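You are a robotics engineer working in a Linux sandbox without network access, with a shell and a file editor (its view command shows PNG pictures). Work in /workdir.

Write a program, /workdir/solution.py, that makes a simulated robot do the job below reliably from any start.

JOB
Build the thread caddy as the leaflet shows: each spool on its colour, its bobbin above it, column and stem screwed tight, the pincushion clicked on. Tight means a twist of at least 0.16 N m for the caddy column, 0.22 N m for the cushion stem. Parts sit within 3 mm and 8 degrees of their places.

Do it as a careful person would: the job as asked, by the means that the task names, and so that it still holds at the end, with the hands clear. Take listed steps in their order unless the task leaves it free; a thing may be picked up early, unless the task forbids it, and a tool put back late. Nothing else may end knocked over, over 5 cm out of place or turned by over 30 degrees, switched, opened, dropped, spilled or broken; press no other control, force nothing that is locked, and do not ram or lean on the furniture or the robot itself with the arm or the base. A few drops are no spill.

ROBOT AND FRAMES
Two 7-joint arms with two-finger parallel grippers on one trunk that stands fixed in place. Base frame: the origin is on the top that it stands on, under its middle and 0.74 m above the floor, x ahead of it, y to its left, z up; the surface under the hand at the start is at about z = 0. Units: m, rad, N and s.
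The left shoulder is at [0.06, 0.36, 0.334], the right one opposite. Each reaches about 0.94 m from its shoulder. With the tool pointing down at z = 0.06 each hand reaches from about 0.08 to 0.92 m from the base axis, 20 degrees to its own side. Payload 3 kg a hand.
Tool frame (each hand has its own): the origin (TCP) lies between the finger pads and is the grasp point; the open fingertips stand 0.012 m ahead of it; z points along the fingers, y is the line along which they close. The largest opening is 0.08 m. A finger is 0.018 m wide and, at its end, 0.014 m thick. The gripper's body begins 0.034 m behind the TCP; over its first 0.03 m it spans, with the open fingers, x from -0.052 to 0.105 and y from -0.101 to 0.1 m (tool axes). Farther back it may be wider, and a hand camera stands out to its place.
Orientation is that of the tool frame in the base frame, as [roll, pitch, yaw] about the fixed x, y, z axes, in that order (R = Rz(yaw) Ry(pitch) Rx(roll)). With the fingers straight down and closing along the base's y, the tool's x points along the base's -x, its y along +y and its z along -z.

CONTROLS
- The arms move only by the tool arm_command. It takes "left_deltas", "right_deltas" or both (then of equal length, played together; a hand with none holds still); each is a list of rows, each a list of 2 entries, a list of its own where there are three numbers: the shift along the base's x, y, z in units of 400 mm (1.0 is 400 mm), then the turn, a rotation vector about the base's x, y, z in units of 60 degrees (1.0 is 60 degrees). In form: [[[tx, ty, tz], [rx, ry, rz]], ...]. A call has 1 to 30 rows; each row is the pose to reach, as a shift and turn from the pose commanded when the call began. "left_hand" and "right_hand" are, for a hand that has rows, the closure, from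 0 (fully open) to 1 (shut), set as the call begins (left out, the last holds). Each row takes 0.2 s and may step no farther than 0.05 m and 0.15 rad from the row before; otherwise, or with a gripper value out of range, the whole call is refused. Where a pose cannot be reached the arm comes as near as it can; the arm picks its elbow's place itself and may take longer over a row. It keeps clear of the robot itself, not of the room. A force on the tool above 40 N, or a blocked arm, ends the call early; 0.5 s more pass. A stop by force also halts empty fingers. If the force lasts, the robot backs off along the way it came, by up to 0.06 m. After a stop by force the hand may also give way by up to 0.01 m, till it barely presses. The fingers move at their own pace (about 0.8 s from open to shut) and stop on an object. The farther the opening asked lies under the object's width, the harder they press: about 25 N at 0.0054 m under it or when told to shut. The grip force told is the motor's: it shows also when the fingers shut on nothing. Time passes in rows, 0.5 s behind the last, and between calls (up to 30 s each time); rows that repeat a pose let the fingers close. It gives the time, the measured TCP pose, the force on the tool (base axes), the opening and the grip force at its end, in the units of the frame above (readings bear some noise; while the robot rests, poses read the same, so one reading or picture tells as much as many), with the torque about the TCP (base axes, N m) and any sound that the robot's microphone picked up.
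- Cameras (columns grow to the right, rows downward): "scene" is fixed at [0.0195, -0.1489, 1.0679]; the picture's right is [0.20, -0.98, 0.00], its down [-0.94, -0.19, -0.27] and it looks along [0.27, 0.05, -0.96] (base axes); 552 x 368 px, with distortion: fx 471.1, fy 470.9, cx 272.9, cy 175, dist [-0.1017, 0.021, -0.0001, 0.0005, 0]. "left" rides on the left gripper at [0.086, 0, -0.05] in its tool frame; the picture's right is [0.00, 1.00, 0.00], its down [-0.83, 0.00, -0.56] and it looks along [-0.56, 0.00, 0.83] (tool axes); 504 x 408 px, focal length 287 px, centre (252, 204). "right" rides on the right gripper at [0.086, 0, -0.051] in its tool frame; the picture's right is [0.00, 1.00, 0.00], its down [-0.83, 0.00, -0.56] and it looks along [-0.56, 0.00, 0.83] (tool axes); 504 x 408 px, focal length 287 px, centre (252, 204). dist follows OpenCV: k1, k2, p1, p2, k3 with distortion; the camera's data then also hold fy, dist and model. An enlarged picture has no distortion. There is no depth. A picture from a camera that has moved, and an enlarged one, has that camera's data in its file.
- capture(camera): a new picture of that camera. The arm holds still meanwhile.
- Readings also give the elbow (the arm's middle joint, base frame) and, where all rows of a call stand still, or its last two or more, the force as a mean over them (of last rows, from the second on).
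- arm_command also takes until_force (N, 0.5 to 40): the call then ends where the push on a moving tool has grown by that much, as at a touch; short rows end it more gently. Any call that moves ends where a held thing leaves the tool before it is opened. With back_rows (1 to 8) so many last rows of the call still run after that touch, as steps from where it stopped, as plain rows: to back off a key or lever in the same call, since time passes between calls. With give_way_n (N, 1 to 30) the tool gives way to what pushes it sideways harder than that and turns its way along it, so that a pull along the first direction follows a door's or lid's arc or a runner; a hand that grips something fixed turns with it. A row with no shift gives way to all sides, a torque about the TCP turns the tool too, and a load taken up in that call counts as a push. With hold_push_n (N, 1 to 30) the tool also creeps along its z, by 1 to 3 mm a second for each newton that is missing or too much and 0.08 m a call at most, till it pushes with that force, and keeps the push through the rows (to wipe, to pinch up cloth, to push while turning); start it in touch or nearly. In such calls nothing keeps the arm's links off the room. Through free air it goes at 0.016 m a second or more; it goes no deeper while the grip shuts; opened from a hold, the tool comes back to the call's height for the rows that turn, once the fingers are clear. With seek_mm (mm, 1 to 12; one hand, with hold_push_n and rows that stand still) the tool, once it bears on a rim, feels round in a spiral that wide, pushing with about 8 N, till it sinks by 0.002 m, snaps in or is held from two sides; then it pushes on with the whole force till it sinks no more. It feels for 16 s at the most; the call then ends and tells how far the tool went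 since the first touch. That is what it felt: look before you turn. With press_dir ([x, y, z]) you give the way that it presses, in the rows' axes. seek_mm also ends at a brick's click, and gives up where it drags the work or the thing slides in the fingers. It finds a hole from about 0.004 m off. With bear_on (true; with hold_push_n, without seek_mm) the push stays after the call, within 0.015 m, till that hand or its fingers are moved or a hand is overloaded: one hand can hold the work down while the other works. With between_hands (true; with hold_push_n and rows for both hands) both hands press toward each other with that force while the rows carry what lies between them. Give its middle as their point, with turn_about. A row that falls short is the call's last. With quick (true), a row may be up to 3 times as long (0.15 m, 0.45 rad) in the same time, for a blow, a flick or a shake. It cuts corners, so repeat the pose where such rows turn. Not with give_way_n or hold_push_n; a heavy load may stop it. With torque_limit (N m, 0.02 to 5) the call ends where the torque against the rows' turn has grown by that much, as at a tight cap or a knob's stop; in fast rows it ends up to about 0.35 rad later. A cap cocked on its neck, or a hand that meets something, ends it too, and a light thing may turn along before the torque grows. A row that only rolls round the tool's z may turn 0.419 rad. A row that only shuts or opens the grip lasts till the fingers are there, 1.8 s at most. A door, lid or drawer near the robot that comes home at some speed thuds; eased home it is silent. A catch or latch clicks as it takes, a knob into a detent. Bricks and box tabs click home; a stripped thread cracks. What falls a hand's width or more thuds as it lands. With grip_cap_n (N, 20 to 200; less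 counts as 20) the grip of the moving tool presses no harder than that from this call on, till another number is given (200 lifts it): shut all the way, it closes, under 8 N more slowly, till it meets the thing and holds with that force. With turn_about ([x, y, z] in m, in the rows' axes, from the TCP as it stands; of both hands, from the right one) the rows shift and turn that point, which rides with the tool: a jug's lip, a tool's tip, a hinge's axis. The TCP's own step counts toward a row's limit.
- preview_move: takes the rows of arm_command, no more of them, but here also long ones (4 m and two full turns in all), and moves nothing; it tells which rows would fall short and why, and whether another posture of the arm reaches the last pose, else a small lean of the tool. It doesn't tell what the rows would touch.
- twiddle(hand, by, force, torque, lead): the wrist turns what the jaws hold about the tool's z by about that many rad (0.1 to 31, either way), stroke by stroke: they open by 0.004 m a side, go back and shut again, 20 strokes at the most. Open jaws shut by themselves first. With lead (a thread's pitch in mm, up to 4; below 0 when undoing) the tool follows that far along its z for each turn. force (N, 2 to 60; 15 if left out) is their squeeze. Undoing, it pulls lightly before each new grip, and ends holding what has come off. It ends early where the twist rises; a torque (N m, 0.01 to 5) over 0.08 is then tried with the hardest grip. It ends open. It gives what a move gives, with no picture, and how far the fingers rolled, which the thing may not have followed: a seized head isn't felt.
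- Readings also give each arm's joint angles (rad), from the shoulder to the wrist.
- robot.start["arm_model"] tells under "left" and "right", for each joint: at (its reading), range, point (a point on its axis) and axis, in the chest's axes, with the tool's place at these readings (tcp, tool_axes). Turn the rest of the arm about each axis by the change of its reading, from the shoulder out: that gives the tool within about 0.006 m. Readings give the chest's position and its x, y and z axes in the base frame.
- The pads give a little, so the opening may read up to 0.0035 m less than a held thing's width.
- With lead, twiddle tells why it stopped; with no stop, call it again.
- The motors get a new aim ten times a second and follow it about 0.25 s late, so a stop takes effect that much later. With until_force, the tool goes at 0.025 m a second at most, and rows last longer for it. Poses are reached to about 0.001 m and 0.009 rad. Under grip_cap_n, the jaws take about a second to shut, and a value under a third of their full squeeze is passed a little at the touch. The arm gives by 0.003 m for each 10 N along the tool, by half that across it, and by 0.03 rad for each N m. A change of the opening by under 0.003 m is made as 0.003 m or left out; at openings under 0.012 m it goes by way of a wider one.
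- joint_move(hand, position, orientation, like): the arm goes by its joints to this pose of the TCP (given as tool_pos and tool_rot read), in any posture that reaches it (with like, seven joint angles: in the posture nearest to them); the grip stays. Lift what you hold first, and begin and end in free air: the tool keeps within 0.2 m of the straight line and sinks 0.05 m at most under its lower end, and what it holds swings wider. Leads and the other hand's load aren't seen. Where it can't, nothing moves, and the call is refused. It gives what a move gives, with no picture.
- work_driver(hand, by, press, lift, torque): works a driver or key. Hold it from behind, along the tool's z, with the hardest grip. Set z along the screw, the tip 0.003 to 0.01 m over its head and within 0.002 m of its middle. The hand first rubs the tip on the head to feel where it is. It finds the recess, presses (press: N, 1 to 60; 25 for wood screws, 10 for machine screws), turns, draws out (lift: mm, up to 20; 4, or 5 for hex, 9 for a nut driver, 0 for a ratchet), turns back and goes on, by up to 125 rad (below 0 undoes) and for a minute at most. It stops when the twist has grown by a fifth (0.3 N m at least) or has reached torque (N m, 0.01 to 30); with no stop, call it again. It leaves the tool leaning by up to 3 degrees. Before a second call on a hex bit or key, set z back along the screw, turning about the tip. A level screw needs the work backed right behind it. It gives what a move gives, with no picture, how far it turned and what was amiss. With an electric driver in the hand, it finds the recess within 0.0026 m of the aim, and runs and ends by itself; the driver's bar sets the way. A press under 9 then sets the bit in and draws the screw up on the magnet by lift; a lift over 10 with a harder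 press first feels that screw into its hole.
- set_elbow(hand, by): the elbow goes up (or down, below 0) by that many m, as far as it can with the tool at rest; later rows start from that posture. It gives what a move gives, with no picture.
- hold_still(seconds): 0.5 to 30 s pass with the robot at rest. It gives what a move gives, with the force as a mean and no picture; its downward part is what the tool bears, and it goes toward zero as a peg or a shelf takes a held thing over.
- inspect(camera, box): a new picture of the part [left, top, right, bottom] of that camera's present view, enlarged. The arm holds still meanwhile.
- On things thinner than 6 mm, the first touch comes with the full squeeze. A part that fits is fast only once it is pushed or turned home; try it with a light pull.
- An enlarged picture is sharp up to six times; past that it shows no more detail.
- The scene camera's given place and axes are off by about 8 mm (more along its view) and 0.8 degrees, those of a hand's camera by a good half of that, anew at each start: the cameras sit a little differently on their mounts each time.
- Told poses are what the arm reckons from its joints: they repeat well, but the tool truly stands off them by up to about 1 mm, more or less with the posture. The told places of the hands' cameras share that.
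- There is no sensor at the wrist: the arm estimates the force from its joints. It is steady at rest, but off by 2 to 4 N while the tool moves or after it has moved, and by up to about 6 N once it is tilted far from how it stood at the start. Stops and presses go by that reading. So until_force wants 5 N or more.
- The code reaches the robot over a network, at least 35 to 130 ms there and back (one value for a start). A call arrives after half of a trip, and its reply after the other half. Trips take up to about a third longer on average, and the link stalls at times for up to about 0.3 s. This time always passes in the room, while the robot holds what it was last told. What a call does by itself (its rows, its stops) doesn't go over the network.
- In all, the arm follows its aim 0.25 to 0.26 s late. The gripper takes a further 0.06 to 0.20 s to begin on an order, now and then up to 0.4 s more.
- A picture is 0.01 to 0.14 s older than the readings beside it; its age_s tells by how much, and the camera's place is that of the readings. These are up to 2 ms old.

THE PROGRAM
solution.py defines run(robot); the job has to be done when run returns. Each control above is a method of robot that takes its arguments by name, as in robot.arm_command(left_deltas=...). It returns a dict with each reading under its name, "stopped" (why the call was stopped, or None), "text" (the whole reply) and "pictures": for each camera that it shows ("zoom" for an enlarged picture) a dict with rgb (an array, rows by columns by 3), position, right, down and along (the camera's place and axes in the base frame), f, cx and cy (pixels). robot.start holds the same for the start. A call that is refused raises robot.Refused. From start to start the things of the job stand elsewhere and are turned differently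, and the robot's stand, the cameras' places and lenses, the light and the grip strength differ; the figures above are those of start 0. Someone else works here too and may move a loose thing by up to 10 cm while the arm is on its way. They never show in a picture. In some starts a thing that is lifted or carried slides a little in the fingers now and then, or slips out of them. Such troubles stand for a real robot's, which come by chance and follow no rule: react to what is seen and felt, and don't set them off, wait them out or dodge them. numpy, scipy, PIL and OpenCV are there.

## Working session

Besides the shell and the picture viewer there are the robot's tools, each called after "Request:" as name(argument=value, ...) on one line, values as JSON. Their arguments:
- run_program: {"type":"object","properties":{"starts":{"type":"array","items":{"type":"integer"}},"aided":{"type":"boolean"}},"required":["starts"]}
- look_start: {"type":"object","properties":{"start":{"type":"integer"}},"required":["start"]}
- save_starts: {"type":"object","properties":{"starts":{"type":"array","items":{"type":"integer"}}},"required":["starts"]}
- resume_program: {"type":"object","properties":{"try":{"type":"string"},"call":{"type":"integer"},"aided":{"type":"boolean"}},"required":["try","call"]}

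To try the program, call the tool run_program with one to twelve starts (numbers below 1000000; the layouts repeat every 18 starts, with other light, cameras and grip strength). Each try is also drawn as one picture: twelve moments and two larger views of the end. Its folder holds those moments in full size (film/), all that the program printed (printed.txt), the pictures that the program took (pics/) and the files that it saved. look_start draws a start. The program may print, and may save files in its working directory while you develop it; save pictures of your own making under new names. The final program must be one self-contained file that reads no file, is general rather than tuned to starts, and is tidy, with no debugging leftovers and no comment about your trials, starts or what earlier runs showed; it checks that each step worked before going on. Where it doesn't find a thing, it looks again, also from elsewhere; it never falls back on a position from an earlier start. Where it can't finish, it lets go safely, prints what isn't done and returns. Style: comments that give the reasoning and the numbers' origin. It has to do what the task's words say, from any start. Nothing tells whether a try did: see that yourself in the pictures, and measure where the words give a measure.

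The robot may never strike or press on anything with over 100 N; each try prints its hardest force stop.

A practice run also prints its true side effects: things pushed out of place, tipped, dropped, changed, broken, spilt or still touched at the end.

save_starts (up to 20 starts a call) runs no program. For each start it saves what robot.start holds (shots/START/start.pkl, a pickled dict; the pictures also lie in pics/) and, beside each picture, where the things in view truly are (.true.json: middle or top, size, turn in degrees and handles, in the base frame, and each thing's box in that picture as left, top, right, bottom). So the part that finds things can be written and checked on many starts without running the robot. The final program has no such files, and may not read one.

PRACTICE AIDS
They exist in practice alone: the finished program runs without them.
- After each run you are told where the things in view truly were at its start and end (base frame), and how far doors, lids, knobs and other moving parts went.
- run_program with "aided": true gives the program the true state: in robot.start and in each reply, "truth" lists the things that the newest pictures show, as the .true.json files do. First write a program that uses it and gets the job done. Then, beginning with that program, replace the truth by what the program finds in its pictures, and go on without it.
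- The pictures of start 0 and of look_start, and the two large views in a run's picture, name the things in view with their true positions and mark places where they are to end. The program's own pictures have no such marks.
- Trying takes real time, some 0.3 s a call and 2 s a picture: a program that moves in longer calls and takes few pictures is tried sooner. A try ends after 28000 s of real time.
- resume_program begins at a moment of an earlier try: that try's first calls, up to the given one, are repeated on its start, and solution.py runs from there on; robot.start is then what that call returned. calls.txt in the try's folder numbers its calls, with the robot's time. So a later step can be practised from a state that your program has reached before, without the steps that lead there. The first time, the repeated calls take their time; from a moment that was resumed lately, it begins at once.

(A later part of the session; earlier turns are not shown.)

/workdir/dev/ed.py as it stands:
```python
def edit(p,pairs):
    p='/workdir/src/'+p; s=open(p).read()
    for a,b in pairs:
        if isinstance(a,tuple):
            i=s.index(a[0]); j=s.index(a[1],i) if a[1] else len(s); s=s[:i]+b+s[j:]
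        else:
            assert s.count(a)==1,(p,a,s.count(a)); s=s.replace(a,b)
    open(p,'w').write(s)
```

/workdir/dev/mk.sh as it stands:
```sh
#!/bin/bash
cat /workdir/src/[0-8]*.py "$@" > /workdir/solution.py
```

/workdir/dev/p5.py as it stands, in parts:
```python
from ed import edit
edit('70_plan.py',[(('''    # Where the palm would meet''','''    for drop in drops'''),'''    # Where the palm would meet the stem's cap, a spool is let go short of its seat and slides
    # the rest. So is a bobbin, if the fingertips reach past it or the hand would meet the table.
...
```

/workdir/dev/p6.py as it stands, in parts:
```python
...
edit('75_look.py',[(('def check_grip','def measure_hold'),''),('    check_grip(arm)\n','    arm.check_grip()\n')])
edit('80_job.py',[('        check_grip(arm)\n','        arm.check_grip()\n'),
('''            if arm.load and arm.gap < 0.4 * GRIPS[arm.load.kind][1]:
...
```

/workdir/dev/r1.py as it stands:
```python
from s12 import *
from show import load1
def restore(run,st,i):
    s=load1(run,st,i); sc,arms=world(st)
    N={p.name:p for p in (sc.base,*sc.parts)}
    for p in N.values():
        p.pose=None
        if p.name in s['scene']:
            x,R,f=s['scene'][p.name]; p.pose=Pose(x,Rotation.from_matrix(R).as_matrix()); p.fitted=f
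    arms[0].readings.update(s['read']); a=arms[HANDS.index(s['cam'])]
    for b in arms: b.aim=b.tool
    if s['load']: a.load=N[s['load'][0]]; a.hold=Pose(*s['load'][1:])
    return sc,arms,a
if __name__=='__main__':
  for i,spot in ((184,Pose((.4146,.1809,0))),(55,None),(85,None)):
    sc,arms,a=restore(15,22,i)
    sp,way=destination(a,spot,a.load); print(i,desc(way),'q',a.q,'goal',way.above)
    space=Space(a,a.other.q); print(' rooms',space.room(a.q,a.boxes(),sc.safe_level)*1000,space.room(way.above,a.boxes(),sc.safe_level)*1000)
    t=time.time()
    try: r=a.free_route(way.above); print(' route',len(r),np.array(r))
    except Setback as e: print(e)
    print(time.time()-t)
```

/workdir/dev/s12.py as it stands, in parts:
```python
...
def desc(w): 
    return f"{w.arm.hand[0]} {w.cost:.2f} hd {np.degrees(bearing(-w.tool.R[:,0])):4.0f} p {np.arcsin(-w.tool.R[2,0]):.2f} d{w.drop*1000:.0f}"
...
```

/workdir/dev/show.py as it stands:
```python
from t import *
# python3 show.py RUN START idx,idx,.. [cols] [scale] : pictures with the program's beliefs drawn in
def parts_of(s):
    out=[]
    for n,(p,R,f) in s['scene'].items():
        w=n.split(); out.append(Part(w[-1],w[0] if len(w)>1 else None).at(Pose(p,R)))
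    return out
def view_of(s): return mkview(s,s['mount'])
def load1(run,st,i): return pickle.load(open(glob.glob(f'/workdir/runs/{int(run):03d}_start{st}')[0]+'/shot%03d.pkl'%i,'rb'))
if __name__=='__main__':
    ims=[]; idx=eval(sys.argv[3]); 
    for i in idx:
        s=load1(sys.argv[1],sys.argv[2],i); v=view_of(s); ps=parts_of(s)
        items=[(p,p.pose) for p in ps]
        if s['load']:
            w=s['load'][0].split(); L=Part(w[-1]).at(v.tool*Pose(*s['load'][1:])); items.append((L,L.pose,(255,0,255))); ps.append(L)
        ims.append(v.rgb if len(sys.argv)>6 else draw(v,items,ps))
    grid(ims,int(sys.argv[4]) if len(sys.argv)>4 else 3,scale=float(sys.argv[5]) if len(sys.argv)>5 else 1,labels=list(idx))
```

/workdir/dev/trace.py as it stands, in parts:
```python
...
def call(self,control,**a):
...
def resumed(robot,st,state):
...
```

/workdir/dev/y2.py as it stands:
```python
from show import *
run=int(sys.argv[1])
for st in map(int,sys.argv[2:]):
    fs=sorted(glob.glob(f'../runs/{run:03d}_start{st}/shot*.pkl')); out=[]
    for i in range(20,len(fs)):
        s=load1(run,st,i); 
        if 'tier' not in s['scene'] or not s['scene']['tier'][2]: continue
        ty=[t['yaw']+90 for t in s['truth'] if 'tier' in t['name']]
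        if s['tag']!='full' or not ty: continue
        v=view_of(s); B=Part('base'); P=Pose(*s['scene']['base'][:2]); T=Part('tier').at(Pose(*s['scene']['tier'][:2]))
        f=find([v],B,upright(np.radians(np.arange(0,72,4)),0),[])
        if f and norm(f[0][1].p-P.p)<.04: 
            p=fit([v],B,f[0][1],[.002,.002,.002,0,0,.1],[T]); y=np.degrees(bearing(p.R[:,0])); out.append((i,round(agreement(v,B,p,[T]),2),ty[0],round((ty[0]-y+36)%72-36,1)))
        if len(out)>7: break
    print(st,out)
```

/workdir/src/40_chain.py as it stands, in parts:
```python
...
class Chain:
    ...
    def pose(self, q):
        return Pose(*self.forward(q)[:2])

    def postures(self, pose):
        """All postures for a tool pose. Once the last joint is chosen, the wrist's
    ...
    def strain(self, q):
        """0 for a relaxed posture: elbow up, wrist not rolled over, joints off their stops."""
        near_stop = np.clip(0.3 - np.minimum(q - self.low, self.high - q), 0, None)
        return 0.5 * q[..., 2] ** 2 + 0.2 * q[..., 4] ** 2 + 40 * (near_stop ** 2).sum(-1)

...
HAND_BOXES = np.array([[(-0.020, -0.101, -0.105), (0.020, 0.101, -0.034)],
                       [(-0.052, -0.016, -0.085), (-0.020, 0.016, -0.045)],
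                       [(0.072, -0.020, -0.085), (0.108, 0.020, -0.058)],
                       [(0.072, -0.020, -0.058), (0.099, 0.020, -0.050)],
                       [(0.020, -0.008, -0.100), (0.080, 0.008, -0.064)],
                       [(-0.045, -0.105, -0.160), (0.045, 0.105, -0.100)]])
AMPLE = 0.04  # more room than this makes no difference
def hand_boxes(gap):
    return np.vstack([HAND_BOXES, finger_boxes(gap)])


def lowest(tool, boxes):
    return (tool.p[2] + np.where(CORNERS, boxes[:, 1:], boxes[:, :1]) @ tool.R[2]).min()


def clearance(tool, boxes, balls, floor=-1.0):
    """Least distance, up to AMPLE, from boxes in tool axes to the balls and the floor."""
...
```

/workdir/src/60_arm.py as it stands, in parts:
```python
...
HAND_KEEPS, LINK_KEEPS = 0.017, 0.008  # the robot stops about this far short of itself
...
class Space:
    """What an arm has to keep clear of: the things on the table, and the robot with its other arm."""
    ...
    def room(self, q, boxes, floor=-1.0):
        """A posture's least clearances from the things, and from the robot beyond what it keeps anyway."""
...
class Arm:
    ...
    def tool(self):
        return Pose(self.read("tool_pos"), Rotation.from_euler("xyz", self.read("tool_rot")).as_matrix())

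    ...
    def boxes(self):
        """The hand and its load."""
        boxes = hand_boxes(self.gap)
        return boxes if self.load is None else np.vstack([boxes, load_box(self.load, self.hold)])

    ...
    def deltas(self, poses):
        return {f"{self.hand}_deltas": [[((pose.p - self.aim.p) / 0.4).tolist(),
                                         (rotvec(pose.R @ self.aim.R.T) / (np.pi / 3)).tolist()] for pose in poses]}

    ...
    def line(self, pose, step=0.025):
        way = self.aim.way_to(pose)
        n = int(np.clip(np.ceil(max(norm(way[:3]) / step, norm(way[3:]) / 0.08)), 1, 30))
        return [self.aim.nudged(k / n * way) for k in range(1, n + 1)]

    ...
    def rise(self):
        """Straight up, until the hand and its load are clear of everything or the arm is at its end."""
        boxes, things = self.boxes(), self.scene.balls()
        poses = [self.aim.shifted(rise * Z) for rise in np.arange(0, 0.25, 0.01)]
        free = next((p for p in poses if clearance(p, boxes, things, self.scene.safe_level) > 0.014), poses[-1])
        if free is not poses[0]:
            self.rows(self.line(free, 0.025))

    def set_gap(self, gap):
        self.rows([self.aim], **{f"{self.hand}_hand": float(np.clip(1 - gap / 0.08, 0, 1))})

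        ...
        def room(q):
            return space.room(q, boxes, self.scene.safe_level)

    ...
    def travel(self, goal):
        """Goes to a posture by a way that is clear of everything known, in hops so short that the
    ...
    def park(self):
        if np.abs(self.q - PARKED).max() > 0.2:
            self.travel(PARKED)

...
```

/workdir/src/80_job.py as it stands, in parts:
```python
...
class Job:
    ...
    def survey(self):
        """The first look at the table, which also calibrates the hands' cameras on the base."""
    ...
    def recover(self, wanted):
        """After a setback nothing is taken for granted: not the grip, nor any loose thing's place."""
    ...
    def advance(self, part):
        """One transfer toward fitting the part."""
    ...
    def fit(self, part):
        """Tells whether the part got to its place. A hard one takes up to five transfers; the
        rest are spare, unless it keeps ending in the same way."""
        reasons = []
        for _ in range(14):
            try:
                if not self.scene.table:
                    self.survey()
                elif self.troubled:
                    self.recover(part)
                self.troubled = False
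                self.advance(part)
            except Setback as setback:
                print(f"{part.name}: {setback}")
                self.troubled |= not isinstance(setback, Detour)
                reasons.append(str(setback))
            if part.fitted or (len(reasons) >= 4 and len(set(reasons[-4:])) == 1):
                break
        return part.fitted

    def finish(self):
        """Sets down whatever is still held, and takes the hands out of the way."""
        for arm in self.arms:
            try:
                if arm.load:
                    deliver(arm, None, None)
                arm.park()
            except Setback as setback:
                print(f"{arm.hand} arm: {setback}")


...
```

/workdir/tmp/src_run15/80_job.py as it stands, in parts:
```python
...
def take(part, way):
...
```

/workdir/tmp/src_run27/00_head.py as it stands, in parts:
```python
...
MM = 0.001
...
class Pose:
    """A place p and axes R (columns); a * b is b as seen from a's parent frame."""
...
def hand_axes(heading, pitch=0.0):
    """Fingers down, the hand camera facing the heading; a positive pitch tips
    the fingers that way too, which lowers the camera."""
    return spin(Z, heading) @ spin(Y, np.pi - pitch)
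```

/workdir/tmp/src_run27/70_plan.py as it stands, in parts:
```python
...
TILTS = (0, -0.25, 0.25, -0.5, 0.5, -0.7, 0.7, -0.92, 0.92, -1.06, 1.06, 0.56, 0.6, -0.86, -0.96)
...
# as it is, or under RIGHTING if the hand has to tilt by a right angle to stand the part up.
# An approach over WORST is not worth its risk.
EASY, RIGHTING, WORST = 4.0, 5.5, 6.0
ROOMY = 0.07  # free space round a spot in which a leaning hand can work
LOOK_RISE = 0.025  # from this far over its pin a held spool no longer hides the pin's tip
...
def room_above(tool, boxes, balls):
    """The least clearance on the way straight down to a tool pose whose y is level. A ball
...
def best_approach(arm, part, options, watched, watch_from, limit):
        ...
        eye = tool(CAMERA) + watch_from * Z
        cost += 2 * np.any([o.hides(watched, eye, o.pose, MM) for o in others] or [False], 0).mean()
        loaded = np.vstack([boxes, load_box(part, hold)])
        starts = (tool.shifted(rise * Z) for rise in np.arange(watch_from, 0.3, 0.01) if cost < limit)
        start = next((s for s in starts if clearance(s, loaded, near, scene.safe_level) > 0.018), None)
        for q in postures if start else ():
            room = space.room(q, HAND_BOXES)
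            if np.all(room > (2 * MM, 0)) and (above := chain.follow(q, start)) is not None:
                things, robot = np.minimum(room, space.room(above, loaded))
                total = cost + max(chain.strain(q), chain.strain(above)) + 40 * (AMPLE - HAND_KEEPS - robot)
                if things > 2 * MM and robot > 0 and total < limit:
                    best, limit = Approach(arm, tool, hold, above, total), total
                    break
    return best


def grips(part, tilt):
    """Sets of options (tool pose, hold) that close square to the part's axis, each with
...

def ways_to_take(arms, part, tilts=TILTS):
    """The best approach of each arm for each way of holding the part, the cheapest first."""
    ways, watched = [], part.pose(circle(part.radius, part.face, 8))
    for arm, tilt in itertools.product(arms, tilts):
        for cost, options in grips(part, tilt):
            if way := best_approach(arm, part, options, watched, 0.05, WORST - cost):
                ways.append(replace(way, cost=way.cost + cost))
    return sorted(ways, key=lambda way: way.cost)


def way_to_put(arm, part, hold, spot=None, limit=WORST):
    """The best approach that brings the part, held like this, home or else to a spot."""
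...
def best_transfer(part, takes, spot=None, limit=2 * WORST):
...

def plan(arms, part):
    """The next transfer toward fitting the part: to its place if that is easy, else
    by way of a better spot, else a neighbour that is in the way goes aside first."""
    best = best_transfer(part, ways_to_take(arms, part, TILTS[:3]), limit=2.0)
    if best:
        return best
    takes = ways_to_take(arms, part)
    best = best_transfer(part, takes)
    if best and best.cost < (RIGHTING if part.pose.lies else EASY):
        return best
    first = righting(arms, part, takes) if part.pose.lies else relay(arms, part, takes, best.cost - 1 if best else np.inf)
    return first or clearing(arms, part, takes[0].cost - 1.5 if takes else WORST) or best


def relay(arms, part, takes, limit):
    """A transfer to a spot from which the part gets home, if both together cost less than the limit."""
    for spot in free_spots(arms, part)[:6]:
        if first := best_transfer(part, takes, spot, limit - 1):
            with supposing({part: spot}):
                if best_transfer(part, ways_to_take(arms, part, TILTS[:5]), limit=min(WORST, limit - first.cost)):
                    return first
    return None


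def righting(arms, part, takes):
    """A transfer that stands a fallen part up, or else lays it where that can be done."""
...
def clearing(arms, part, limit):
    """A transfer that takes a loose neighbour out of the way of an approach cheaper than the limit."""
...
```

```bash
cd /workdir/dev; python - <<'EOF'
from ed import edit
edit('70_plan.py',[
('''# An approach over WORST is not worth its risk.
EASY, RIGHTING, WORST = 4.0, 5.5, 6.0
''','''# An approach over WORST is worth its risk only if there is no other, and then up to LAST_RESORT.
EASY, RIGHTING, WORST, LAST_RESORT = 4.0, 5.5, 6.0, 10.0
'''),
('def ways_to_take(arms, part, tilts=TILTS):','def ways_to_take(arms, part, tilts=TILTS, limit=WORST):'),
('watched, 0.05, WORST - cost):','watched, 0.05, limit - cost):'),
(('def plan(arms, part):','def relay('),'''def plan(arms, part):
    """The next transfer toward fitting the part. Mostly a nearly upright hand can take it straight to its place."""
    return (best_transfer(part, ways_to_take(arms, part, TILTS[:3]), limit=2.0)
            or hard_transfer(arms, part, WORST) or hard_transfer(arms, part, LAST_RESORT))


def hard_transfer(arms, part, limit):
    """To its place if any grip makes that easy, else by way of a better spot,
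    else a neighbour that is in the way goes aside first."""
    takes = ways_to_take(arms, part, TILTS, limit)
    best = best_transfer(part, takes)
    cost = best.cost if best else np.inf
    if cost < (RIGHTING if part.pose.lies else EASY):
        return best
    first = righting(arms, part, takes) if part.pose.lies else relay(arms, part, takes, cost - 1)
    return first or clearing(arms, part, takes[0].cost - 1.5 if takes else limit) or best


''')])
edit('80_job.py',[
(('''        """Tells whether the part got to its place.''','''    def finish('''),'''        """Tells whether the part got to its place. A hard one takes up to five transfers and
        as many detours; the other rounds are spare, unless they keep ending in the same way."""
        reasons = []
        for _ in range(20):
            try:
                if not self.scene.table:
                    self.survey()
                elif self.troubled:
                    self.recover(part)
                self.troubled = False
                self.advance(part)
            except Detour as detour:
                print(f"{part.name}: {detour}")
            except Setback as setback:
                print(f"{part.name}: {setback}")
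                self.troubled = True
                reasons.append(str(setback))
            if part.fitted or (len(reasons) >= 5 and len(set(reasons[-5:])) == 1):
                break
        return part.fitted

''')])
EOF
cat > f7.py <<'EOF'
from r1 import *
sc,arms,a=restore(27,45,74)
part=[p for p in sc.parts if p.name=='yellow bobbin'][0]
for x in (.1785,.1775,.176,.174,.172,.170):
    part.pose=Pose((x,-.3507,0)); t=time.time(); T=plan(arms,part)
    print(x,T and (desc(T.take),desc(T.put),T.take.hold.p*1000,T.spot and T.spot.p),'%.0fs'%(time.time()-t),flush=True)
EOF
OMP_NUM_THREADS=1 timeout 570 python f7.py
```

```text
0.1785 ('l 2.65 hd -170 p 0.56 d0', 'l 1.24 hd  134 p 0.56 d0', array([ 6.54,  0.  , 17.08]), None) 7s
0.1775 ('l 2.72 hd -170 p 0.56 d0', 'l 1.24 hd  134 p 0.56 d0', array([ 6.54, -0.  , 17.08]), None) 7s
0.176 ('l 3.05 hd -170 p 0.60 d0', 'l 1.30 hd  134 p 0.60 d0', array([ 7.07,  0.  , 16.95]), None) 12s
0.174 None 24s
0.172 None 24s
0.17 None 24s
```

```bash
cd /workdir/dev; cat > e20.py <<'EOF'

def run(robot):
    job=resumed(robot,9,'/workdir/runs/027_start45/state.pkl'); a,b=job.arms; sc=job.scene
    a.rise(); b.rise(); b.park(); a.set_gap(.0305)
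    import re
    def ok(t):
        txt=a.call("preview_move", **a.deltas(a.line(t)))["text"]
        return 'fall short' not in txt
    for hd,p in ((0,-.92),(0,-.96),(0,-1.02),(0,-.86),(25,-.92),(-25,-.92),(180,.6),(150,.6),(-150,.6)):
        t=Pose((.2,-.3507,.14),hand_axes(np.radians(hd),p))
        P=a.chain.postures(t)
        if not len(P): continue
        try: a.travel(P[a.chain.strain(P).argmin()])
        except Setback as e: print(hd,p,e); continue
        out=[]
        for z in (.017,.024):
            lo,hi=.16,.224
            for _ in range(6):
                m=(lo+hi)/2
                if ok(Pose((m,-.3507,z),t.R)): hi=m
                else: lo=m
            tt=Pose((hi,-.3507,z),t.R)
            print(hd,p,z,'least x %.0f'%(hi*1000),[int(clearance(tt,bx[None],sc.pedestals)*1000) for bx in a.boxes()],'low %.1f'%(lowest(tt,HAND_BOXES)*1000))
EOF
./mk.sh trace.py e20.py
```

```text
(no output)
```

Request:
run_program(starts=[45], aided=true)

```text
start 45: the program ran to its end; ended at 36 s after 106 calls; force stops 0; side effects: none; picture: runs/028_start45/film.png
truly, at the start (base frame, m): caddy tier middle [0.438, -0.274, 0.043], turned -84.0 degrees; silk spool middle [0.317, -0.168, 0.029], turned 33.0 degrees; silk bobbin middle [0.246, 0.245, 0.01], turned -84.0 degrees; silk spool middle [0.425, 0.212, 0.029], turned -84.0 degrees; silk bobbin middle [0.264, -0.222, 0.01], turned -30.0 degrees; silk spool middle [0.336, 0.357, 0.029], turned -84.0 degrees; silk bobbin middle [0.178, -0.35, 0.006], turned -82.0 degrees; silk spool middle [0.351, 0.202, 0.029], turned -84.0 degrees; silk bobbin middle [0.264, -0.162, 0.01], turned -100.0 degrees; silk spool middle [0.396, -0.155, 0.029], turned -84.0 degrees; silk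 bobbin middle [0.236, 0.352, 0.01], turned -84.0 degrees; silk spool middle [0.343, 0.28, 0.029], turned -84.0 degrees; silk bobbin middle [0.279, -0.275, 0.01], turned -68.0 degrees; silk spool middle [0.287, 0.324, 0.029], turned -84.0 degrees; silk bobbin middle [0.252, 0.19, 0.01], turned -84.0 degrees; silk spool middle [0.294, 0.257, 0.029], turned -46.0 degrees
truly, at the end (base frame, m): caddy tier middle [0.438, -0.274, 0.043], turned -84.0 degrees; silk spool middle [0.425, 0.212, 0.029], turned -84.0 degrees; silk bobbin middle [0.178, -0.35, 0.006], turned -82.0 degrees; silk spool middle [0.396, -0.155, 0.029], turned -84.0 degrees; silk bobbin middle [0.279, -0.275, 0.01], turned -68.0 degrees; silk bobbin middle [0.252, 0.19, 0.01], turned -84.0 degrees; silk spool middle [0.294, 0.257, 0.029], turned -46.0 degrees; cushion stem middle [0.461, -0.151, 0.047], turned -84.0 degrees; pincushion middle [0.42, 0.297, 0.021], turned -84.0 degrees; caddy tray middle [0.384, -0.239, 0.006], turned -84.0 degrees; yellow t-shirt middle [0.518, -0.493, 0.032], its own corners (two of the hem, then the upper outer ends) [[0.439, -0.505, 0.001], [0.51, -0.489, 0.001], [0.576, -0.586, 0.001], [0.456, -0.422, 0.001]], the middle of its top edge [0.603, -0.507, 0.005], 20% lying open; caddy foot middle [0.309, 0.015, 0.045], turned -84.0 degrees
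0 -0.92 0.017 least x 181 [40, 40, 19, 19, 40, 40, 24, 26, 39, 40] low 2.9
0 -0.92 0.024 least x 180 [40, 40, 19, 17, 40, 40, 24, 25, 38, 40] low 9.9
0 -0.96 0.017 least x 176 [40, 40, 19, 18, 40, 40, 19, 21, 35, 36] low 0.2
0 -0.96 0.024 least x 176 [40, 40, 20, 18, 40, 40, 20, 21, 35, 36] low 7.2
0 -1.02 0.017 least x 171 [40, 40, 21, 20, 40, 40, 14, 16, 31, 32] low -3.8
0 -1.02 0.024 least x 173 [40, 40, 24, 22, 40, 40, 17, 18, 33, 34] low 3.2
0 -0.86 0.017 least x 187 [40, 40, 18, 18, 40, 40, 30, 31, 40, 40] low 7.0
0 -0.86 0.024 least x 187 [40, 40, 18, 18, 40, 40, 31, 32, 40, 40] low 14.0
25 -0.92 0.017 least x 184 [40, 40, 17, 16, 40, 40, 36, 18, 40, 31] low 2.9
25 -0.92 0.024 least x 184 [40, 40, 17, 16, 40, 40, 36, 19, 40, 31] low 9.9
180 0.6 0.017 least x 179 [39, 19, 40, 40, 40, 40, 25, 23, 35, 34] low 2.4
180 0.6 0.024 least x 179 [39, 19, 40, 40, 40, 40, 25, 23, 35, 34] low 9.4
-150 0.6 0.017 least x 185 [31, 20, 40, 40, 40, 40, 18, 39, 24, 40] low 2.4
-150 0.6 0.024 least x 185 [31, 20, 40, 40, 40, 40, 18, 39, 24, 40] low 9.4
```

```bash
cd /workdir/dev; cat > f7.py <<'EOF'
from r1 import *
sc,arms,a=restore(27,45,74)
part=[p for p in sc.parts if p.name=='yellow bobbin'][0]
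for x in (.1785,.174):
    part.pose=Pose((x,-.3507,0)); t=time.time()
    for w in ways_to_take(arms,part,(-.86,-.92,-.96,-1.0,-1.06),10):
        put=way_to_put(w.arm,part,w.hold)
        print(x,desc(w),w.tool.p*1000,put and desc(put))
    for tilt in (-.96,-1.0):
      for c,opts in grips(part,tilt):
        t=opts[0][0]; sp=Space(arms[0],but=part); near=sp.things
        print('  ',tilt,c,t.p*1000,'low %.1f'%(lowest(t,HAND_BOXES)*1000),'robot %.1f'%(clearance(t,HAND_BOXES,sp.robot)*1000),'things',[int(room_above(o[0],hand_boxes(.03),near)*1000) for o in (opts[-3:]+opts[:4])])
EOF
OMP_NUM_THREADS=1 timeout 570 python f7.py
```

```text
0.1785 l 6.03 hd   -0 p -0.92 d0 [ 182.59 -350.7    19.93] l 1.91 hd  -46 p -0.92 d0
0.1785 l 6.10 hd   -0 p -0.92 d0 [ 182.59 -350.7    21.93] l 1.91 hd  -46 p -0.92 d0
0.1785 r 8.26 hd  -30 p -0.92 d0 [ 185.34 -354.65   17.43] r 1.97 hd    4 p -0.92 d0
0.1785 r 8.40 hd   -0 p -0.92 d0 [ 182.59 -350.7    19.93] r 1.98 hd    4 p -0.92 d0
0.1785 r 8.43 hd  -10 p -0.92 d0 [ 182.53 -351.41   21.93] r 1.98 hd    4 p -0.92 d0
0.1785 r 9.07 hd  -20 p -0.96 d0 [ 182.89 -352.3    21.75] r 2.07 hd    4 p -0.96 d0
0.1785 r 9.26 hd  -20 p -0.92 d0 [ 184.14 -352.75   19.93] r 1.98 hd    4 p -0.92 d0
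   -0.96 0 [ 183.17 -350.7    17.25] low 0.5 robot 25.6 things [3, 0, 0, 0, 0, 0, 0]
   -0.96 0.5 [ 185.27 -350.7    17.25] low 0.5 robot 27.7 things [3, 0, 0, 0, 0, 0, 0]
   -0.96 0.8 [ 183.17 -350.7    19.75] low 3.0 robot 25.4 things [4, 1, 0, 0, 0, 0, 1]
   -0.96 1.5 [ 186.67 -350.7    17.25] low 0.5 robot 29.1 things [3, 0, 0, 0, 0, 0, 0]
   -0.96 1.8 [ 184.92 -350.7    19.75] low 3.0 robot 27.1 things [4, 0, 0, 0, 0, 0, 0]
   -0.96 2 [ 183.17 -350.7    21.75] low 5.0 robot 25.4 things [6, 3, 1, 1, 1, 1, 3]
   -1.0 0 [ 183.73 -350.7    17.06] low -2.4 robot 30.5 things [3, 0, 0, 0, 0, 0, 0]
   -1.0 0.5 [ 185.66 -350.7    17.06] low -2.4 robot 32.4 things [3, 0, 0, 0, 0, 0, 0]
   -1.0 0.8 [ 183.73 -350.7    19.56] low 0.1 robot 30.3 things [3, 0, 0, 0, 0, 0, 0]
   -1.0 1.5 [ 186.95 -350.7    17.06] low -2.4 robot 33.7 things [3, 0, 0, 0, 0, 0, 0]
   -1.0 1.8 [ 185.34 -350.7    19.56] low 0.1 robot 31.9 things [3, 0, 0, 0, 0, 0, 0]
   -1.0 2 [ 183.73 -350.7    21.56] low 2.1 robot 30.3 things [4, 0, 0, 0, 0, 0, 0]
   -0.96 0 [ 178.67 -350.7    17.25] low 0.5 robot 21.2 things [6, 2, 0, 0, 0, 0, 1]
   -0.96 0.5 [ 180.77 -350.7    17.25] low 0.5 robot 23.2 things [6, 0, 0, 0, 0, 0, 0]
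   -0.96 0.8 [ 178.67 -350.7    19.75] low 3.0 robot 20.9 things [7, 4, 2, 2, 2, 2, 3]
   -0.96 1.5 [ 182.17 -350.7    17.25] low 0.5 robot 24.6 things [6, 0, 0, 0, 0, 0, 0]
   -0.96 1.8 [ 180.42 -350.7    19.75] low 3.0 robot 22.6 things [7, 3, 1, 1, 1, 1, 2]
   -0.96 2 [ 178.67 -350.7    21.75] low 5.0 robot 20.9 things [9, 5, 4, 4, 4, 4, 5]
   -1.0 0 [ 179.23 -350.7    17.06] low -2.4 robot 26.0 things [5, 0, 0, 0, 0, 0, 0]
   -1.0 0.5 [ 181.16 -350.7    17.06] low -2.4 robot 27.9 things [5, 0, 0, 0, 0, 0, 0]
   -1.0 0.8 [ 179.23 -350.7    19.56] low 0.1 robot 25.8 things [6, 1, 0, 0, 0, 0, 0]
   -1.0 1.5 [ 182.45 -350.7    17.06] low -2.4 robot 29.2 things [5, 0, 0, 0, 0, 0, 0]
   -1.0 1.8 [ 180.84 -350.7    19.56] low 0.1 robot 27.4 things [6, 0, 0, 0, 0, 0, 0]
   -1.0 2 [ 179.23 -350.7    21.56] low 2.1 robot 25.8 things [7, 2, 1, 1, 1, 1, 2]
```

```bash
cd /workdir/dev; python - <<'EOF'
from ed import edit
edit('70_plan.py',[
('''                things, robot = np.minimum(room, space.room(above, loaded))
                total = cost + max(chain.strain(q), chain.strain(above)) + 40 * (AMPLE - HAND_KEEPS - robot)
                if things > 2 * MM and robot > 0 and total < limit:
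''','''                robot = min(room[1], space.room(above, HAND_BOXES)[1])
                total = cost + max(chain.strain(q), chain.strain(above)) + 40 * (AMPLE - HAND_KEEPS - robot)
                if robot > 0 and total < limit and space.room(above, loaded)[0] > 2 * MM:
''')])
EOF
cat > f7.py <<'EOF'
from r1 import *
sc,arms,a=restore(27,45,74)
part=[p for p in sc.parts if p.name=='yellow bobbin'][0]
for b in arms: b.shunned=[Pose((.18,-.35,.02),hand_axes(np.radians(h),p)) for h in (150,160,170,180,190,200,210) for p in (.5,.6,.55)]
for x in (.180,.1785,.177,.174,.172,.170):
    part.pose=Pose((x,-.3507,0)); t=time.time(); T=plan(arms,part)
    print(x,T and (T.part.name,desc(T.take),desc(T.put),T.take.hold.p*1000,T.spot and T.spot.p),'%.0fs'%(time.time()-t),flush=True)
EOF
OMP_NUM_THREADS=1 timeout 570 python f7.py
```

```text
0.18 ('yellow bobbin', 'l 6.37 hd   40 p -0.96 d0', 'l 2.00 hd  -46 p -0.96 d0', array([-15.14,   0.  ,  16.3 ]), None) 34s
0.1785 ('yellow bobbin', 'l 6.03 hd   -0 p -0.92 d0', 'l 1.91 hd  -46 p -0.92 d0', array([-13.38,   0.  ,  15.33]), None) 35s
0.177 ('yellow bobbin', 'l 5.32 hd   -0 p -0.92 d0', 'l 1.91 hd  -46 p -0.92 d0', array([-13.38,   0.  ,  15.33]), None) 18s
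0.174 ('yellow bobbin', 'l 6.01 hd   -0 p -0.92 d0', 'l 1.91 hd  -46 p -0.92 d0', array([-12.22,   0.  ,  16.85]), None) 35s
0.172 ('yellow bobbin', 'l 5.87 hd   -0 p -0.96 d0', 'l 2.00 hd  -46 p -0.96 d0', array([-15.14,   0.  ,  16.3 ]), None) 18s
0.17 None 34s
```

```bash
cd /workdir/dev; python sm.py 27 36 43 46 53 | cut -c1-190; OMP_NUM_THREADS=1 timeout 400 python y2.py 27 36 38 40 42 43 45 46 53
```

```text
## 027_start36
column         244s L0.77 H0.70/5 A0.92/1 S  -                  feel -0.4 0.0 1.3 Fxy 2 Fz 5 N:l 0.20 N:l 0.20   
teal spool      33s L0.78 H0.78/3 A0.75/1 S0.88 -0.3 0.6 0.2    feel 0.4 0.1 0.3 0.3 Fxy 2 Fz 2 N:l 0.85   
green spool    116s L0.81 H0.83/3 A0.71/2 S0.90 0.1 0.1 -0.3    feel -0.4 -0.1 -0.9 0.2 -0.0 0.4 Fxy 2 Fz 1 N:l 0.72   !
yellow spool    37s L0.79 H0.59/3 A0.83/1 S0.93 0.2 -0.2 -0.0   feel 0.1 -0.3 -0.4 0.1 Fxy 2 Fz 1 N:l 1.16   
orange spool    39s L0.78 H0.78/3 A0.80/1 S0.90 -0.3 -0.3 0.5   feel -0.0 -0.7 -0.0 0.4 Fxy 2 Fz 2 N:l 0.81   
red spool       35s L0.76 H0.78/3 A0.78/1 S0.93 0.2 -0.3 0.7    feel -0.1 -0.9 -0.1 0.1 Fxy 2 Fz 1 N:l 1.16   
teal bobbin     42s L0.91 H0.91/3 A0.69/1 S0.93 0.4 -0.8 0.1    feel 0.6 0.0 0.1 0.4 Fxy 2 Fz 2 N:r 1.03   
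green bobbin    47s L0.82 H0.88/3 A0.74/1 S0.81 0.1 -0.4 0.3    feel 0.1 0.5 0.3 0.1 Fxy 2 Fz 1 N:l 0.63 REF1  
yellow bobbin   43s L0.97 H0.86/3 A0.78/1 S0.94 0.1 0.1 0.9     feel 0.5 0.3 0.0 0.9 Fxy 3 Fz 3 N:r 4.06 REF1  
orange bobbin   37s L0.84 H0.89/3 A0.74/1 S0.77 -0.1 -0.1 0.0   feel -0.3 -0.1 0.1 0.2 Fxy 2 Fz 0 N:l 0.61   
red bobbin      83s L0.83 H0.88/5 A0.70/1 S0.85 0.4 0.0 0.0     feel 0.1 0.7 0.6 0.3 0.2 -0.1 -0.3 0.2 Fxy 2 Fz 2 [:r 2.88 N:l 0.63   
tier            45s L0.89 H0.77/3 A0.70/1 S0.86 0.4 0.7 0.1     feel 0.2 0.7 0.5 0.5 Fxy 2 Fz -0 N:l 0.54   
stem           168s L0.75 H0.66/3 A0.89/1 S  -                  feel 0.8 -0.3 3.0 Fxy 2 Fz 5 N:l 0.20   
pink spool      39s L0.81 H0.82/3 A0.72/1 S0.92 -0.2 0.5 0.3    feel 0.1 -0.3 0.1 0.3 Fxy 2 Fz 2 N:r 1.14   
purple spool    43s L0.80 H0.80/3 A0.79/1 S0.95 -0.0 0.4 -0.3   feel 0.1 0.5 -0.0 0.2 Fxy 2 Fz 0 N:l 1.22   
blue spool      35s L0.81 H0.81/3 A0.71/1 S0.94 0.2 -0.8 -0.1   feel -0.4 0.3 0.1 0.2 Fxy 2 Fz 1 N:l 1.13   
pink bobbin     33s L0.82 H0.84/3 A0.72/1 S0.84 0.3 0.1 0.5     feel 0.3 0.3 -0.4 0.6 Fxy 2 Fz 0 N:r 0.99   
purple bobbin   36s L0.88 H0.84/3 A0.70/1 S0.88 0.4 -0.2 0.7    feel -0.1 -0.0 -0.1 0.3 Fxy 2 Fz 0 N:l 1.01   
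blue bobbin    189s L0.84 H0.82/5 A0.68/1 S0.89 0.3 0.1 0.5     feel 0.3 -0.1 -0.2 1.3 -0.1 -0.2 -0.3 0.7 Fxy 4 Fz 2 [:r 0.20 N:l 1.27 REF6  !!!
cushion         45s L0.90 H0.85/3 A0.72/1 S  -                  feel 0.0 0.0 1.3 Fxy 6 Fz 23 N:l 0.34  snap 
## 027_start43
column         277s L0.58 H0.72/3 A0.89/1 S  -                  feel 0.4 0.3 0.3 0.7 0.1 Fxy 3 Fz 8 N:l 1.58   
teal spool      31s L0.81 H0.80/3 A0.75/1 S0.91 -0.6 0.2 0.0    feel 0.0 0.3 -0.0 -0.0 Fxy 1 Fz 2 N:r 1.37   
green spool     29s L0.84 H0.77/3 A0.84/1 S0.90 -0.6 -0.0 -0.3  feel 0.1 -0.0 -0.7 0.5 Fxy 2 Fz 1 N:r 1.06   
yellow spool    38s L0.83 H0.75/3 A0.82/1 S0.92 -0.1 -0.3 0.3   feel -0.3 0.1 -0.3 0.3 Fxy 2 Fz 2 N:l 1.23   
orange spool    42s L0.81 H0.79/3 A0.84/1 S0.94 -0.1 0.1 -0.0   feel -0.3 0.0 0.1 0.2 Fxy 2 Fz 2 N:r 1.09   
red spool       29s L0.81 H0.79/3 A0.77/1 S0.85 -0.2 0.1 0.1    feel 0.1 0.4 -0.1 0.1 Fxy 2 Fz 2 N:r 1.70   
teal bobbin     82s L0.74 H0.65/5 A0.75/1 S0.87 0.4 -0.1 0.2    feel -0.1 0.2 -0.1 1.6 0.3 -0.0 -0.1 0.3 Fxy 3 Fz 4 [:l 0.86 N:r 0.84   
green bobbin   112s L0.81 H0.87/3 A0.72/2 S0.83 0.5 -0.6 0.3    feel -0.2 0.3 0.3 0.4 0.4 Fxy 3 Fz 2 N:r 0.62   !
yellow bobbin   37s L0.76 H0.69/3 A0.73/1 S0.79 0.3 -0.2 -0.1   feel -0.6 -0.0 0.0 0.0 Fxy 2 Fz 1 N:l 1.33   
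orange bobbin   43s L0.88 H0.89/3 A0.76/1 S0.77 0.1 0.2 0.5     feel 0.0 -0.0 -0.1 0.3 Fxy 2 Fz 1 N:r 0.60   
red bobbin     180s L0.72 H0.75/9 A0.73/1 S0.86 -0.1 -0.2 0.3   feel 0.6 0.6 0.2 0.3 -0.1 -0.3 -0.4 0.6 Fxy 3 Fz 2 [:r 1.06 [:l 0.99 [:l 1.13 N:r 0.70 REF1  
tier            41s L0.95 H0.90/3 A0.77/1 S0.93 0.2 -0.7 -0.2   feel 0.2 0.1 -0.3 -0.1 Fxy 2 Fz 2 N:r 0.20   
stem           170s L0.79 H0.62/3 A0.90/1 S  -                  feel -0.5 0.3 3.0 Fxy 2 Fz 7 N:r 0.20   
pink spool      40s L0.79 H0.79/3 A0.72/1 S0.90 -0.5 -0.1 0.3   feel -0.1 -0.1 0.2 0.2 Fxy 2 Fz 2 N:r 1.30   
purple spool    41s L0.77 H0.82/3 A0.71/1 S0.92 0.1 -0.2 -0.6   feel 0.2 0.1 -0.2 0.5 Fxy 2 Fz 1 N:r 1.23   
blue spool      84s L0.74 H0.79/5 A0.89/1 S0.94 0.6 0.2 -0.3    feel -0.4 -0.3 0.0 0.1 -0.1 0.3 0.1 0.6 Fxy 3 Fz 2 [:l 0.76 N:r 3.37   
pink bobbin     34s L0.92 H0.90/3 A0.63/1 S0.97 -0.1 -0.0 1.1   feel -0.3 -0.1 0.4 1.4 Fxy 3 Fz 5 N:l 4.45   
purple bobbin   31s L0.89 H0.92/3 A0.72/1 S0.92 0.6 -0.1 1.3    feel 0.2 -0.4 0.6 1.1 Fxy 3 Fz 3 N:l 1.90   
blue bobbin     40s L0.85 H0.88/6 A0.72/1 S0.89 -0.2 0.7 0.8    feel 0.0 -0.2 0.5 0.6 Fxy 2 Fz 2 N:r 2.54 N:r 2.15 N:r 2.54   
cushion         54s L0.91 H0.71/3 A0.67/1 S  -                  feel 0.0 -0.2 0.5 Fxy 7 Fz 18 N:l 1.63  snap 
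## 027_start46
column         277s L0.57 H0.74/3 A0.93/1 S  -                  feel -0.3 -0.1 2.3 0.1 -0.8 Fxy 4 Fz 5 N:l 0.98   
teal spool      34s L0.79 H0.83/3 A0.75/1 S0.86 -0.2 0.1 0.6    feel 0.3 0.4 -0.3 0.4 Fxy 3 Fz 2 N:r 0.72   
green spool     31s L0.78 H0.78/3 A0.84/1 S0.91 0.3 0.3 0.5     feel -0.2 -0.3 -0.2 0.5 Fxy 3 Fz 2 N:r 1.08   
yellow spool    40s L0.77 H0.74/3 A0.85/1 S0.92 0.1 -0.1 0.4    feel -0.0 0.5 -0.2 0.5 Fxy 3 Fz 4 N:l 1.45   
orange spool    44s L0.74 H0.77/3 A0.83/1 S0.93 -0.5 -0.3 0.4   feel -0.7 0.1 -0.4 0.4 Fxy 3 Fz 3 N:r 1.08   
red spool       34s L0.80 H0.75/3 A0.81/1 S0.86 0.3 -0.5 0.3    feel 0.1 0.2 0.4 0.6 Fxy 2 Fz 3 N:r 1.65   
teal bobbin     88s L0.80 H0.78/5 A0.72/1 S0.85 0.1 0.2 -0.2    feel 0.3 -0.4 0.1 0.3 0.3 0.1 -0.2 -0.1 Fxy 3 Fz 3 [:l 0.76 N:r 0.61   
green bobbin    34s L0.84 H0.87/3 A0.79/1 S0.84 -0.2 0.6 0.2    feel -0.5 -0.1 -0.2 -0.1 Fxy 3 Fz 3 N:r 0.62   
yellow bobbin   38s L0.78 H0.90/3 A0.79/1 S0.80 0.4 -0.1 0.9    feel -0.4 0.0 0.1 0.7 Fxy 3 Fz 4 N:l 1.33   
orange bobbin   40s L0.83 H0.88/3 A0.70/1 S0.75 0.0 0.6 0.3     feel -0.5 0.3 0.2 0.1 Fxy 3 Fz 2 N:r 0.61   
red bobbin     136s L0.73 H0.72/7 A0.67/1 S0.85 -0.2 0.6 0.8    feel -0.1 0.0 0.1 0.6 -0.3 -0.2 0.2 0.6 Fxy 4 Fz 7 [:r 0.53 [:l 1.64 N:r 0.61   
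tier            41s L0.88 H0.74/3 A0.74/1 S0.84 -0.2 -0.3 -0.3  feel 0.0 -0.4 -1.0 -0.3 Fxy 2 Fz 3 N:r 0.20   
stem           157s L0.81 H0.70/3 A0.86/1 S  -                  feel -0.5 0.0 3.0 Fxy 3 Fz 8 N:r 0.20   
pink spool      31s L0.79 H0.72/3 A0.78/1 S0.87 -0.7 -0.1 0.5   feel -0.6 0.1 -0.1 0.5 Fxy 3 Fz 4 N:r 1.16   
purple spool    39s L0.70 H0.83/3 A0.83/1 S0.92 0.3 -0.3 0.7    feel -0.2 0.2 -0.0 0.4 Fxy 4 Fz 3 N:l 1.20   
blue spool      72s L0.77 H0.83/5 A0.80/1 S0.90 0.2 0.1 0.4     feel -0.4 -0.2 -0.5 1.2 0.4 0.2 0.3 -0.2 Fxy 3 Fz 6 [:l 0.53 N:r 1.22   
pink bobbin     35s L0.85 H0.84/3 A0.77/1 S0.88 0.5 -0.0 1.9    feel -0.2 -0.3 -0.1 0.7 Fxy 5 Fz 5 N:l 2.01   
purple bobbin   28s L0.93 H0.83/3 A0.78/1 S0.91 0.1 -0.3 0.8    feel -0.1 0.2 0.1 0.1 Fxy 4 Fz 3 N:l 1.68   
blue bobbin     49s L0.85 H0.87/3 A0.68/1 S0.83 -0.5 0.0 0.8    feel -0.2 0.5 -0.1 0.0 Fxy 2 Fz 2 N:r 1.15   
cushion         59s L0.93 H0.76/3 A0.65/1 S  -                  feel 0.4 -0.3 0.0 Fxy 7 Fz 22 N:l 0.93  snap 
## 027_start53
column         252s L0.71 H0.57/3 A0.90/1 S  -                  feel 0.1 0.5 1.4 Fxy 4 Fz 6 N:l 0.20   
teal spool      40s L0.82 H0.79/3 A0.76/1 S0.92 0.4 0.1 0.1     feel 0.2 0.2 0.0 0.0 Fxy 3 Fz 3 N:r 0.72   
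green spool    103s L0.80 H0.86/3 A0.73/2 S0.92 -0.3 -0.6 0.7   feel -0.3 0.1 -0.0 -0.4 0.5 Fxy 4 Fz 2 N:r 0.75   !
yellow spool    41s L0.81 H0.78/3 A0.80/1 S0.90 -0.5 0.1 -0.0   feel 0.4 -0.1 0.2 0.7 Fxy 3 Fz 2 N:r 0.81   
orange spool    38s L0.82 H0.78/3 A0.82/1 S0.85 0.4 0.8 0.4     feel 0.2 0.3 -0.3 0.7 Fxy 3 Fz 4 N:r 0.85   
red spool       37s L0.80 H0.83/3 A0.82/1 S0.86 -0.8 -0.3 0.4   feel -0.1 0.0 -0.2 -0.1 Fxy 3 Fz 2 N:l 1.63   
teal bobbin     39s L0.86 H0.90/3 A0.75/1 S0.88 0.5 0.5 0.6     feel 0.3 0.2 -0.0 0.4 Fxy 4 Fz 2 N:r 0.61   
green bobbin    40s L0.86 H0.87/3 A0.73/1 S0.81 -0.4 -0.0 0.1   feel -0.3 0.3 0.3 0.6 Fxy 3 Fz 2 N:l 0.65   
yellow bobbin   49s L0.83 H0.86/5 A0.65/1 S0.79 0.1 -0.2 0.4    feel 0.9 0.2 0.4 0.8 Fxy 3 Fz 3 N:l 0.64 N:l 0.63 REF1  
orange bobbin   27s L0.87 H0.89/3 A0.74/1 S0.78 -0.2 -0.1 0.6   feel 0.3 -0.2 0.6 0.2 Fxy 4 Fz 1 N:l 0.62   
red bobbin      43s L0.89 H0.89/3 A0.71/1 S0.87 -0.1 -0.1 0.7   feel 0.5 0.1 0.1 0.8 Fxy 3 Fz 6 N:r 0.61   
tier            49s L0.92 H0.89/3 A0.71/1 S0.89 -0.2 -0.3 0.3   feel 0.0 0.1 -0.5 0.1 Fxy 3 Fz 2 N:l 0.20   
stem           161s L0.78 H0.64/3 A0.89/1 S  -                  feel 0.3 -0.5 3.0 Fxy 3 Fz 5 N:l 0.20   
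pink spool      36s L0.76 H0.83/3 A0.77/1 S0.86 -0.2 0.5 0.2    feel -0.2 0.6 -0.2 -0.0 Fxy 3 Fz 2 N:r 1.21   
purple spool    32s L0.77 H0.84/3 A0.83/1 S0.91 0.3 0.3 0.1     feel 0.1 -1.0 0.3 0.3 Fxy 2 Fz 4 N:r 1.27   
blue spool      33s L0.79 H0.85/3 A0.74/1 S0.94 0.1 -0.3 -0.2   feel -0.0 -0.3 0.1 0.5 Fxy 4 Fz 3 N:r 1.24   
pink bobbin     27s L0.73 H0.86/3 A0.78/1 S0.83 0.1 -0.0 0.2    feel 0.2 0.1 0.0 0.4 Fxy 3 Fz 3 N:r 0.99   
purple bobbin   26s L0.89 H0.86/3 A0.78/1 S0.87 0.3 0.2 0.4     feel 0.1 -0.2 -0.1 0.2 Fxy 3 Fz 3 N:r 0.84   
blue bobbin     33s L0.88 H0.87/3 A0.74/1 S0.86 -0.2 -0.5 0.6   feel 1.2 0.1 -0.4 0.4 Fxy 3 Fz 1 N:l 1.03   
cushion         46s L0.80 H0.86/3 A0.72/1 S  -                  feel -0.2 0.0 0.4 Fxy 6 Fz 23 N:r 0.33  snap 
36 []
38 []
40 [(123, np.float64(0.5), 8.0, np.float64(-0.8)), (125, np.float64(0.46), 8.0, np.float64(-0.3)), (128, np.float64(0.54), 8.0, np.float64(31.8)), (129, np.float64(0.47), 8.0, np.float64(-28.0)), (135, np.float64(0.31), 8.0, np.float64(-32.1)), (137, np.float64(0.28), 8.0, np.float64(27.7)), (162, np.float64(0.46), 8.0, np.float64(18.6)), (165, np.float64(0.52), 8.0, np.float64(-20.6))]
42 [(165, np.float64(0.55), -3.0, np.float64(-7.1)), (166, np.float64(0.73), -3.0, np.float64(-16.1)), (167, np.float64(0.45), -3.0, np.float64(-5.6)), (168, np.float64(0.41), -3.0, np.float64(-27.8)), (170, np.float64(0.62), -3.0, np.float64(-18.0)), (171, np.float64(0.57), -3.0, np.float64(-19.6)), (172, np.float64(0.46), -3.0, np.float64(-18.5))]
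43 []
45 []
46 []
53 []
```

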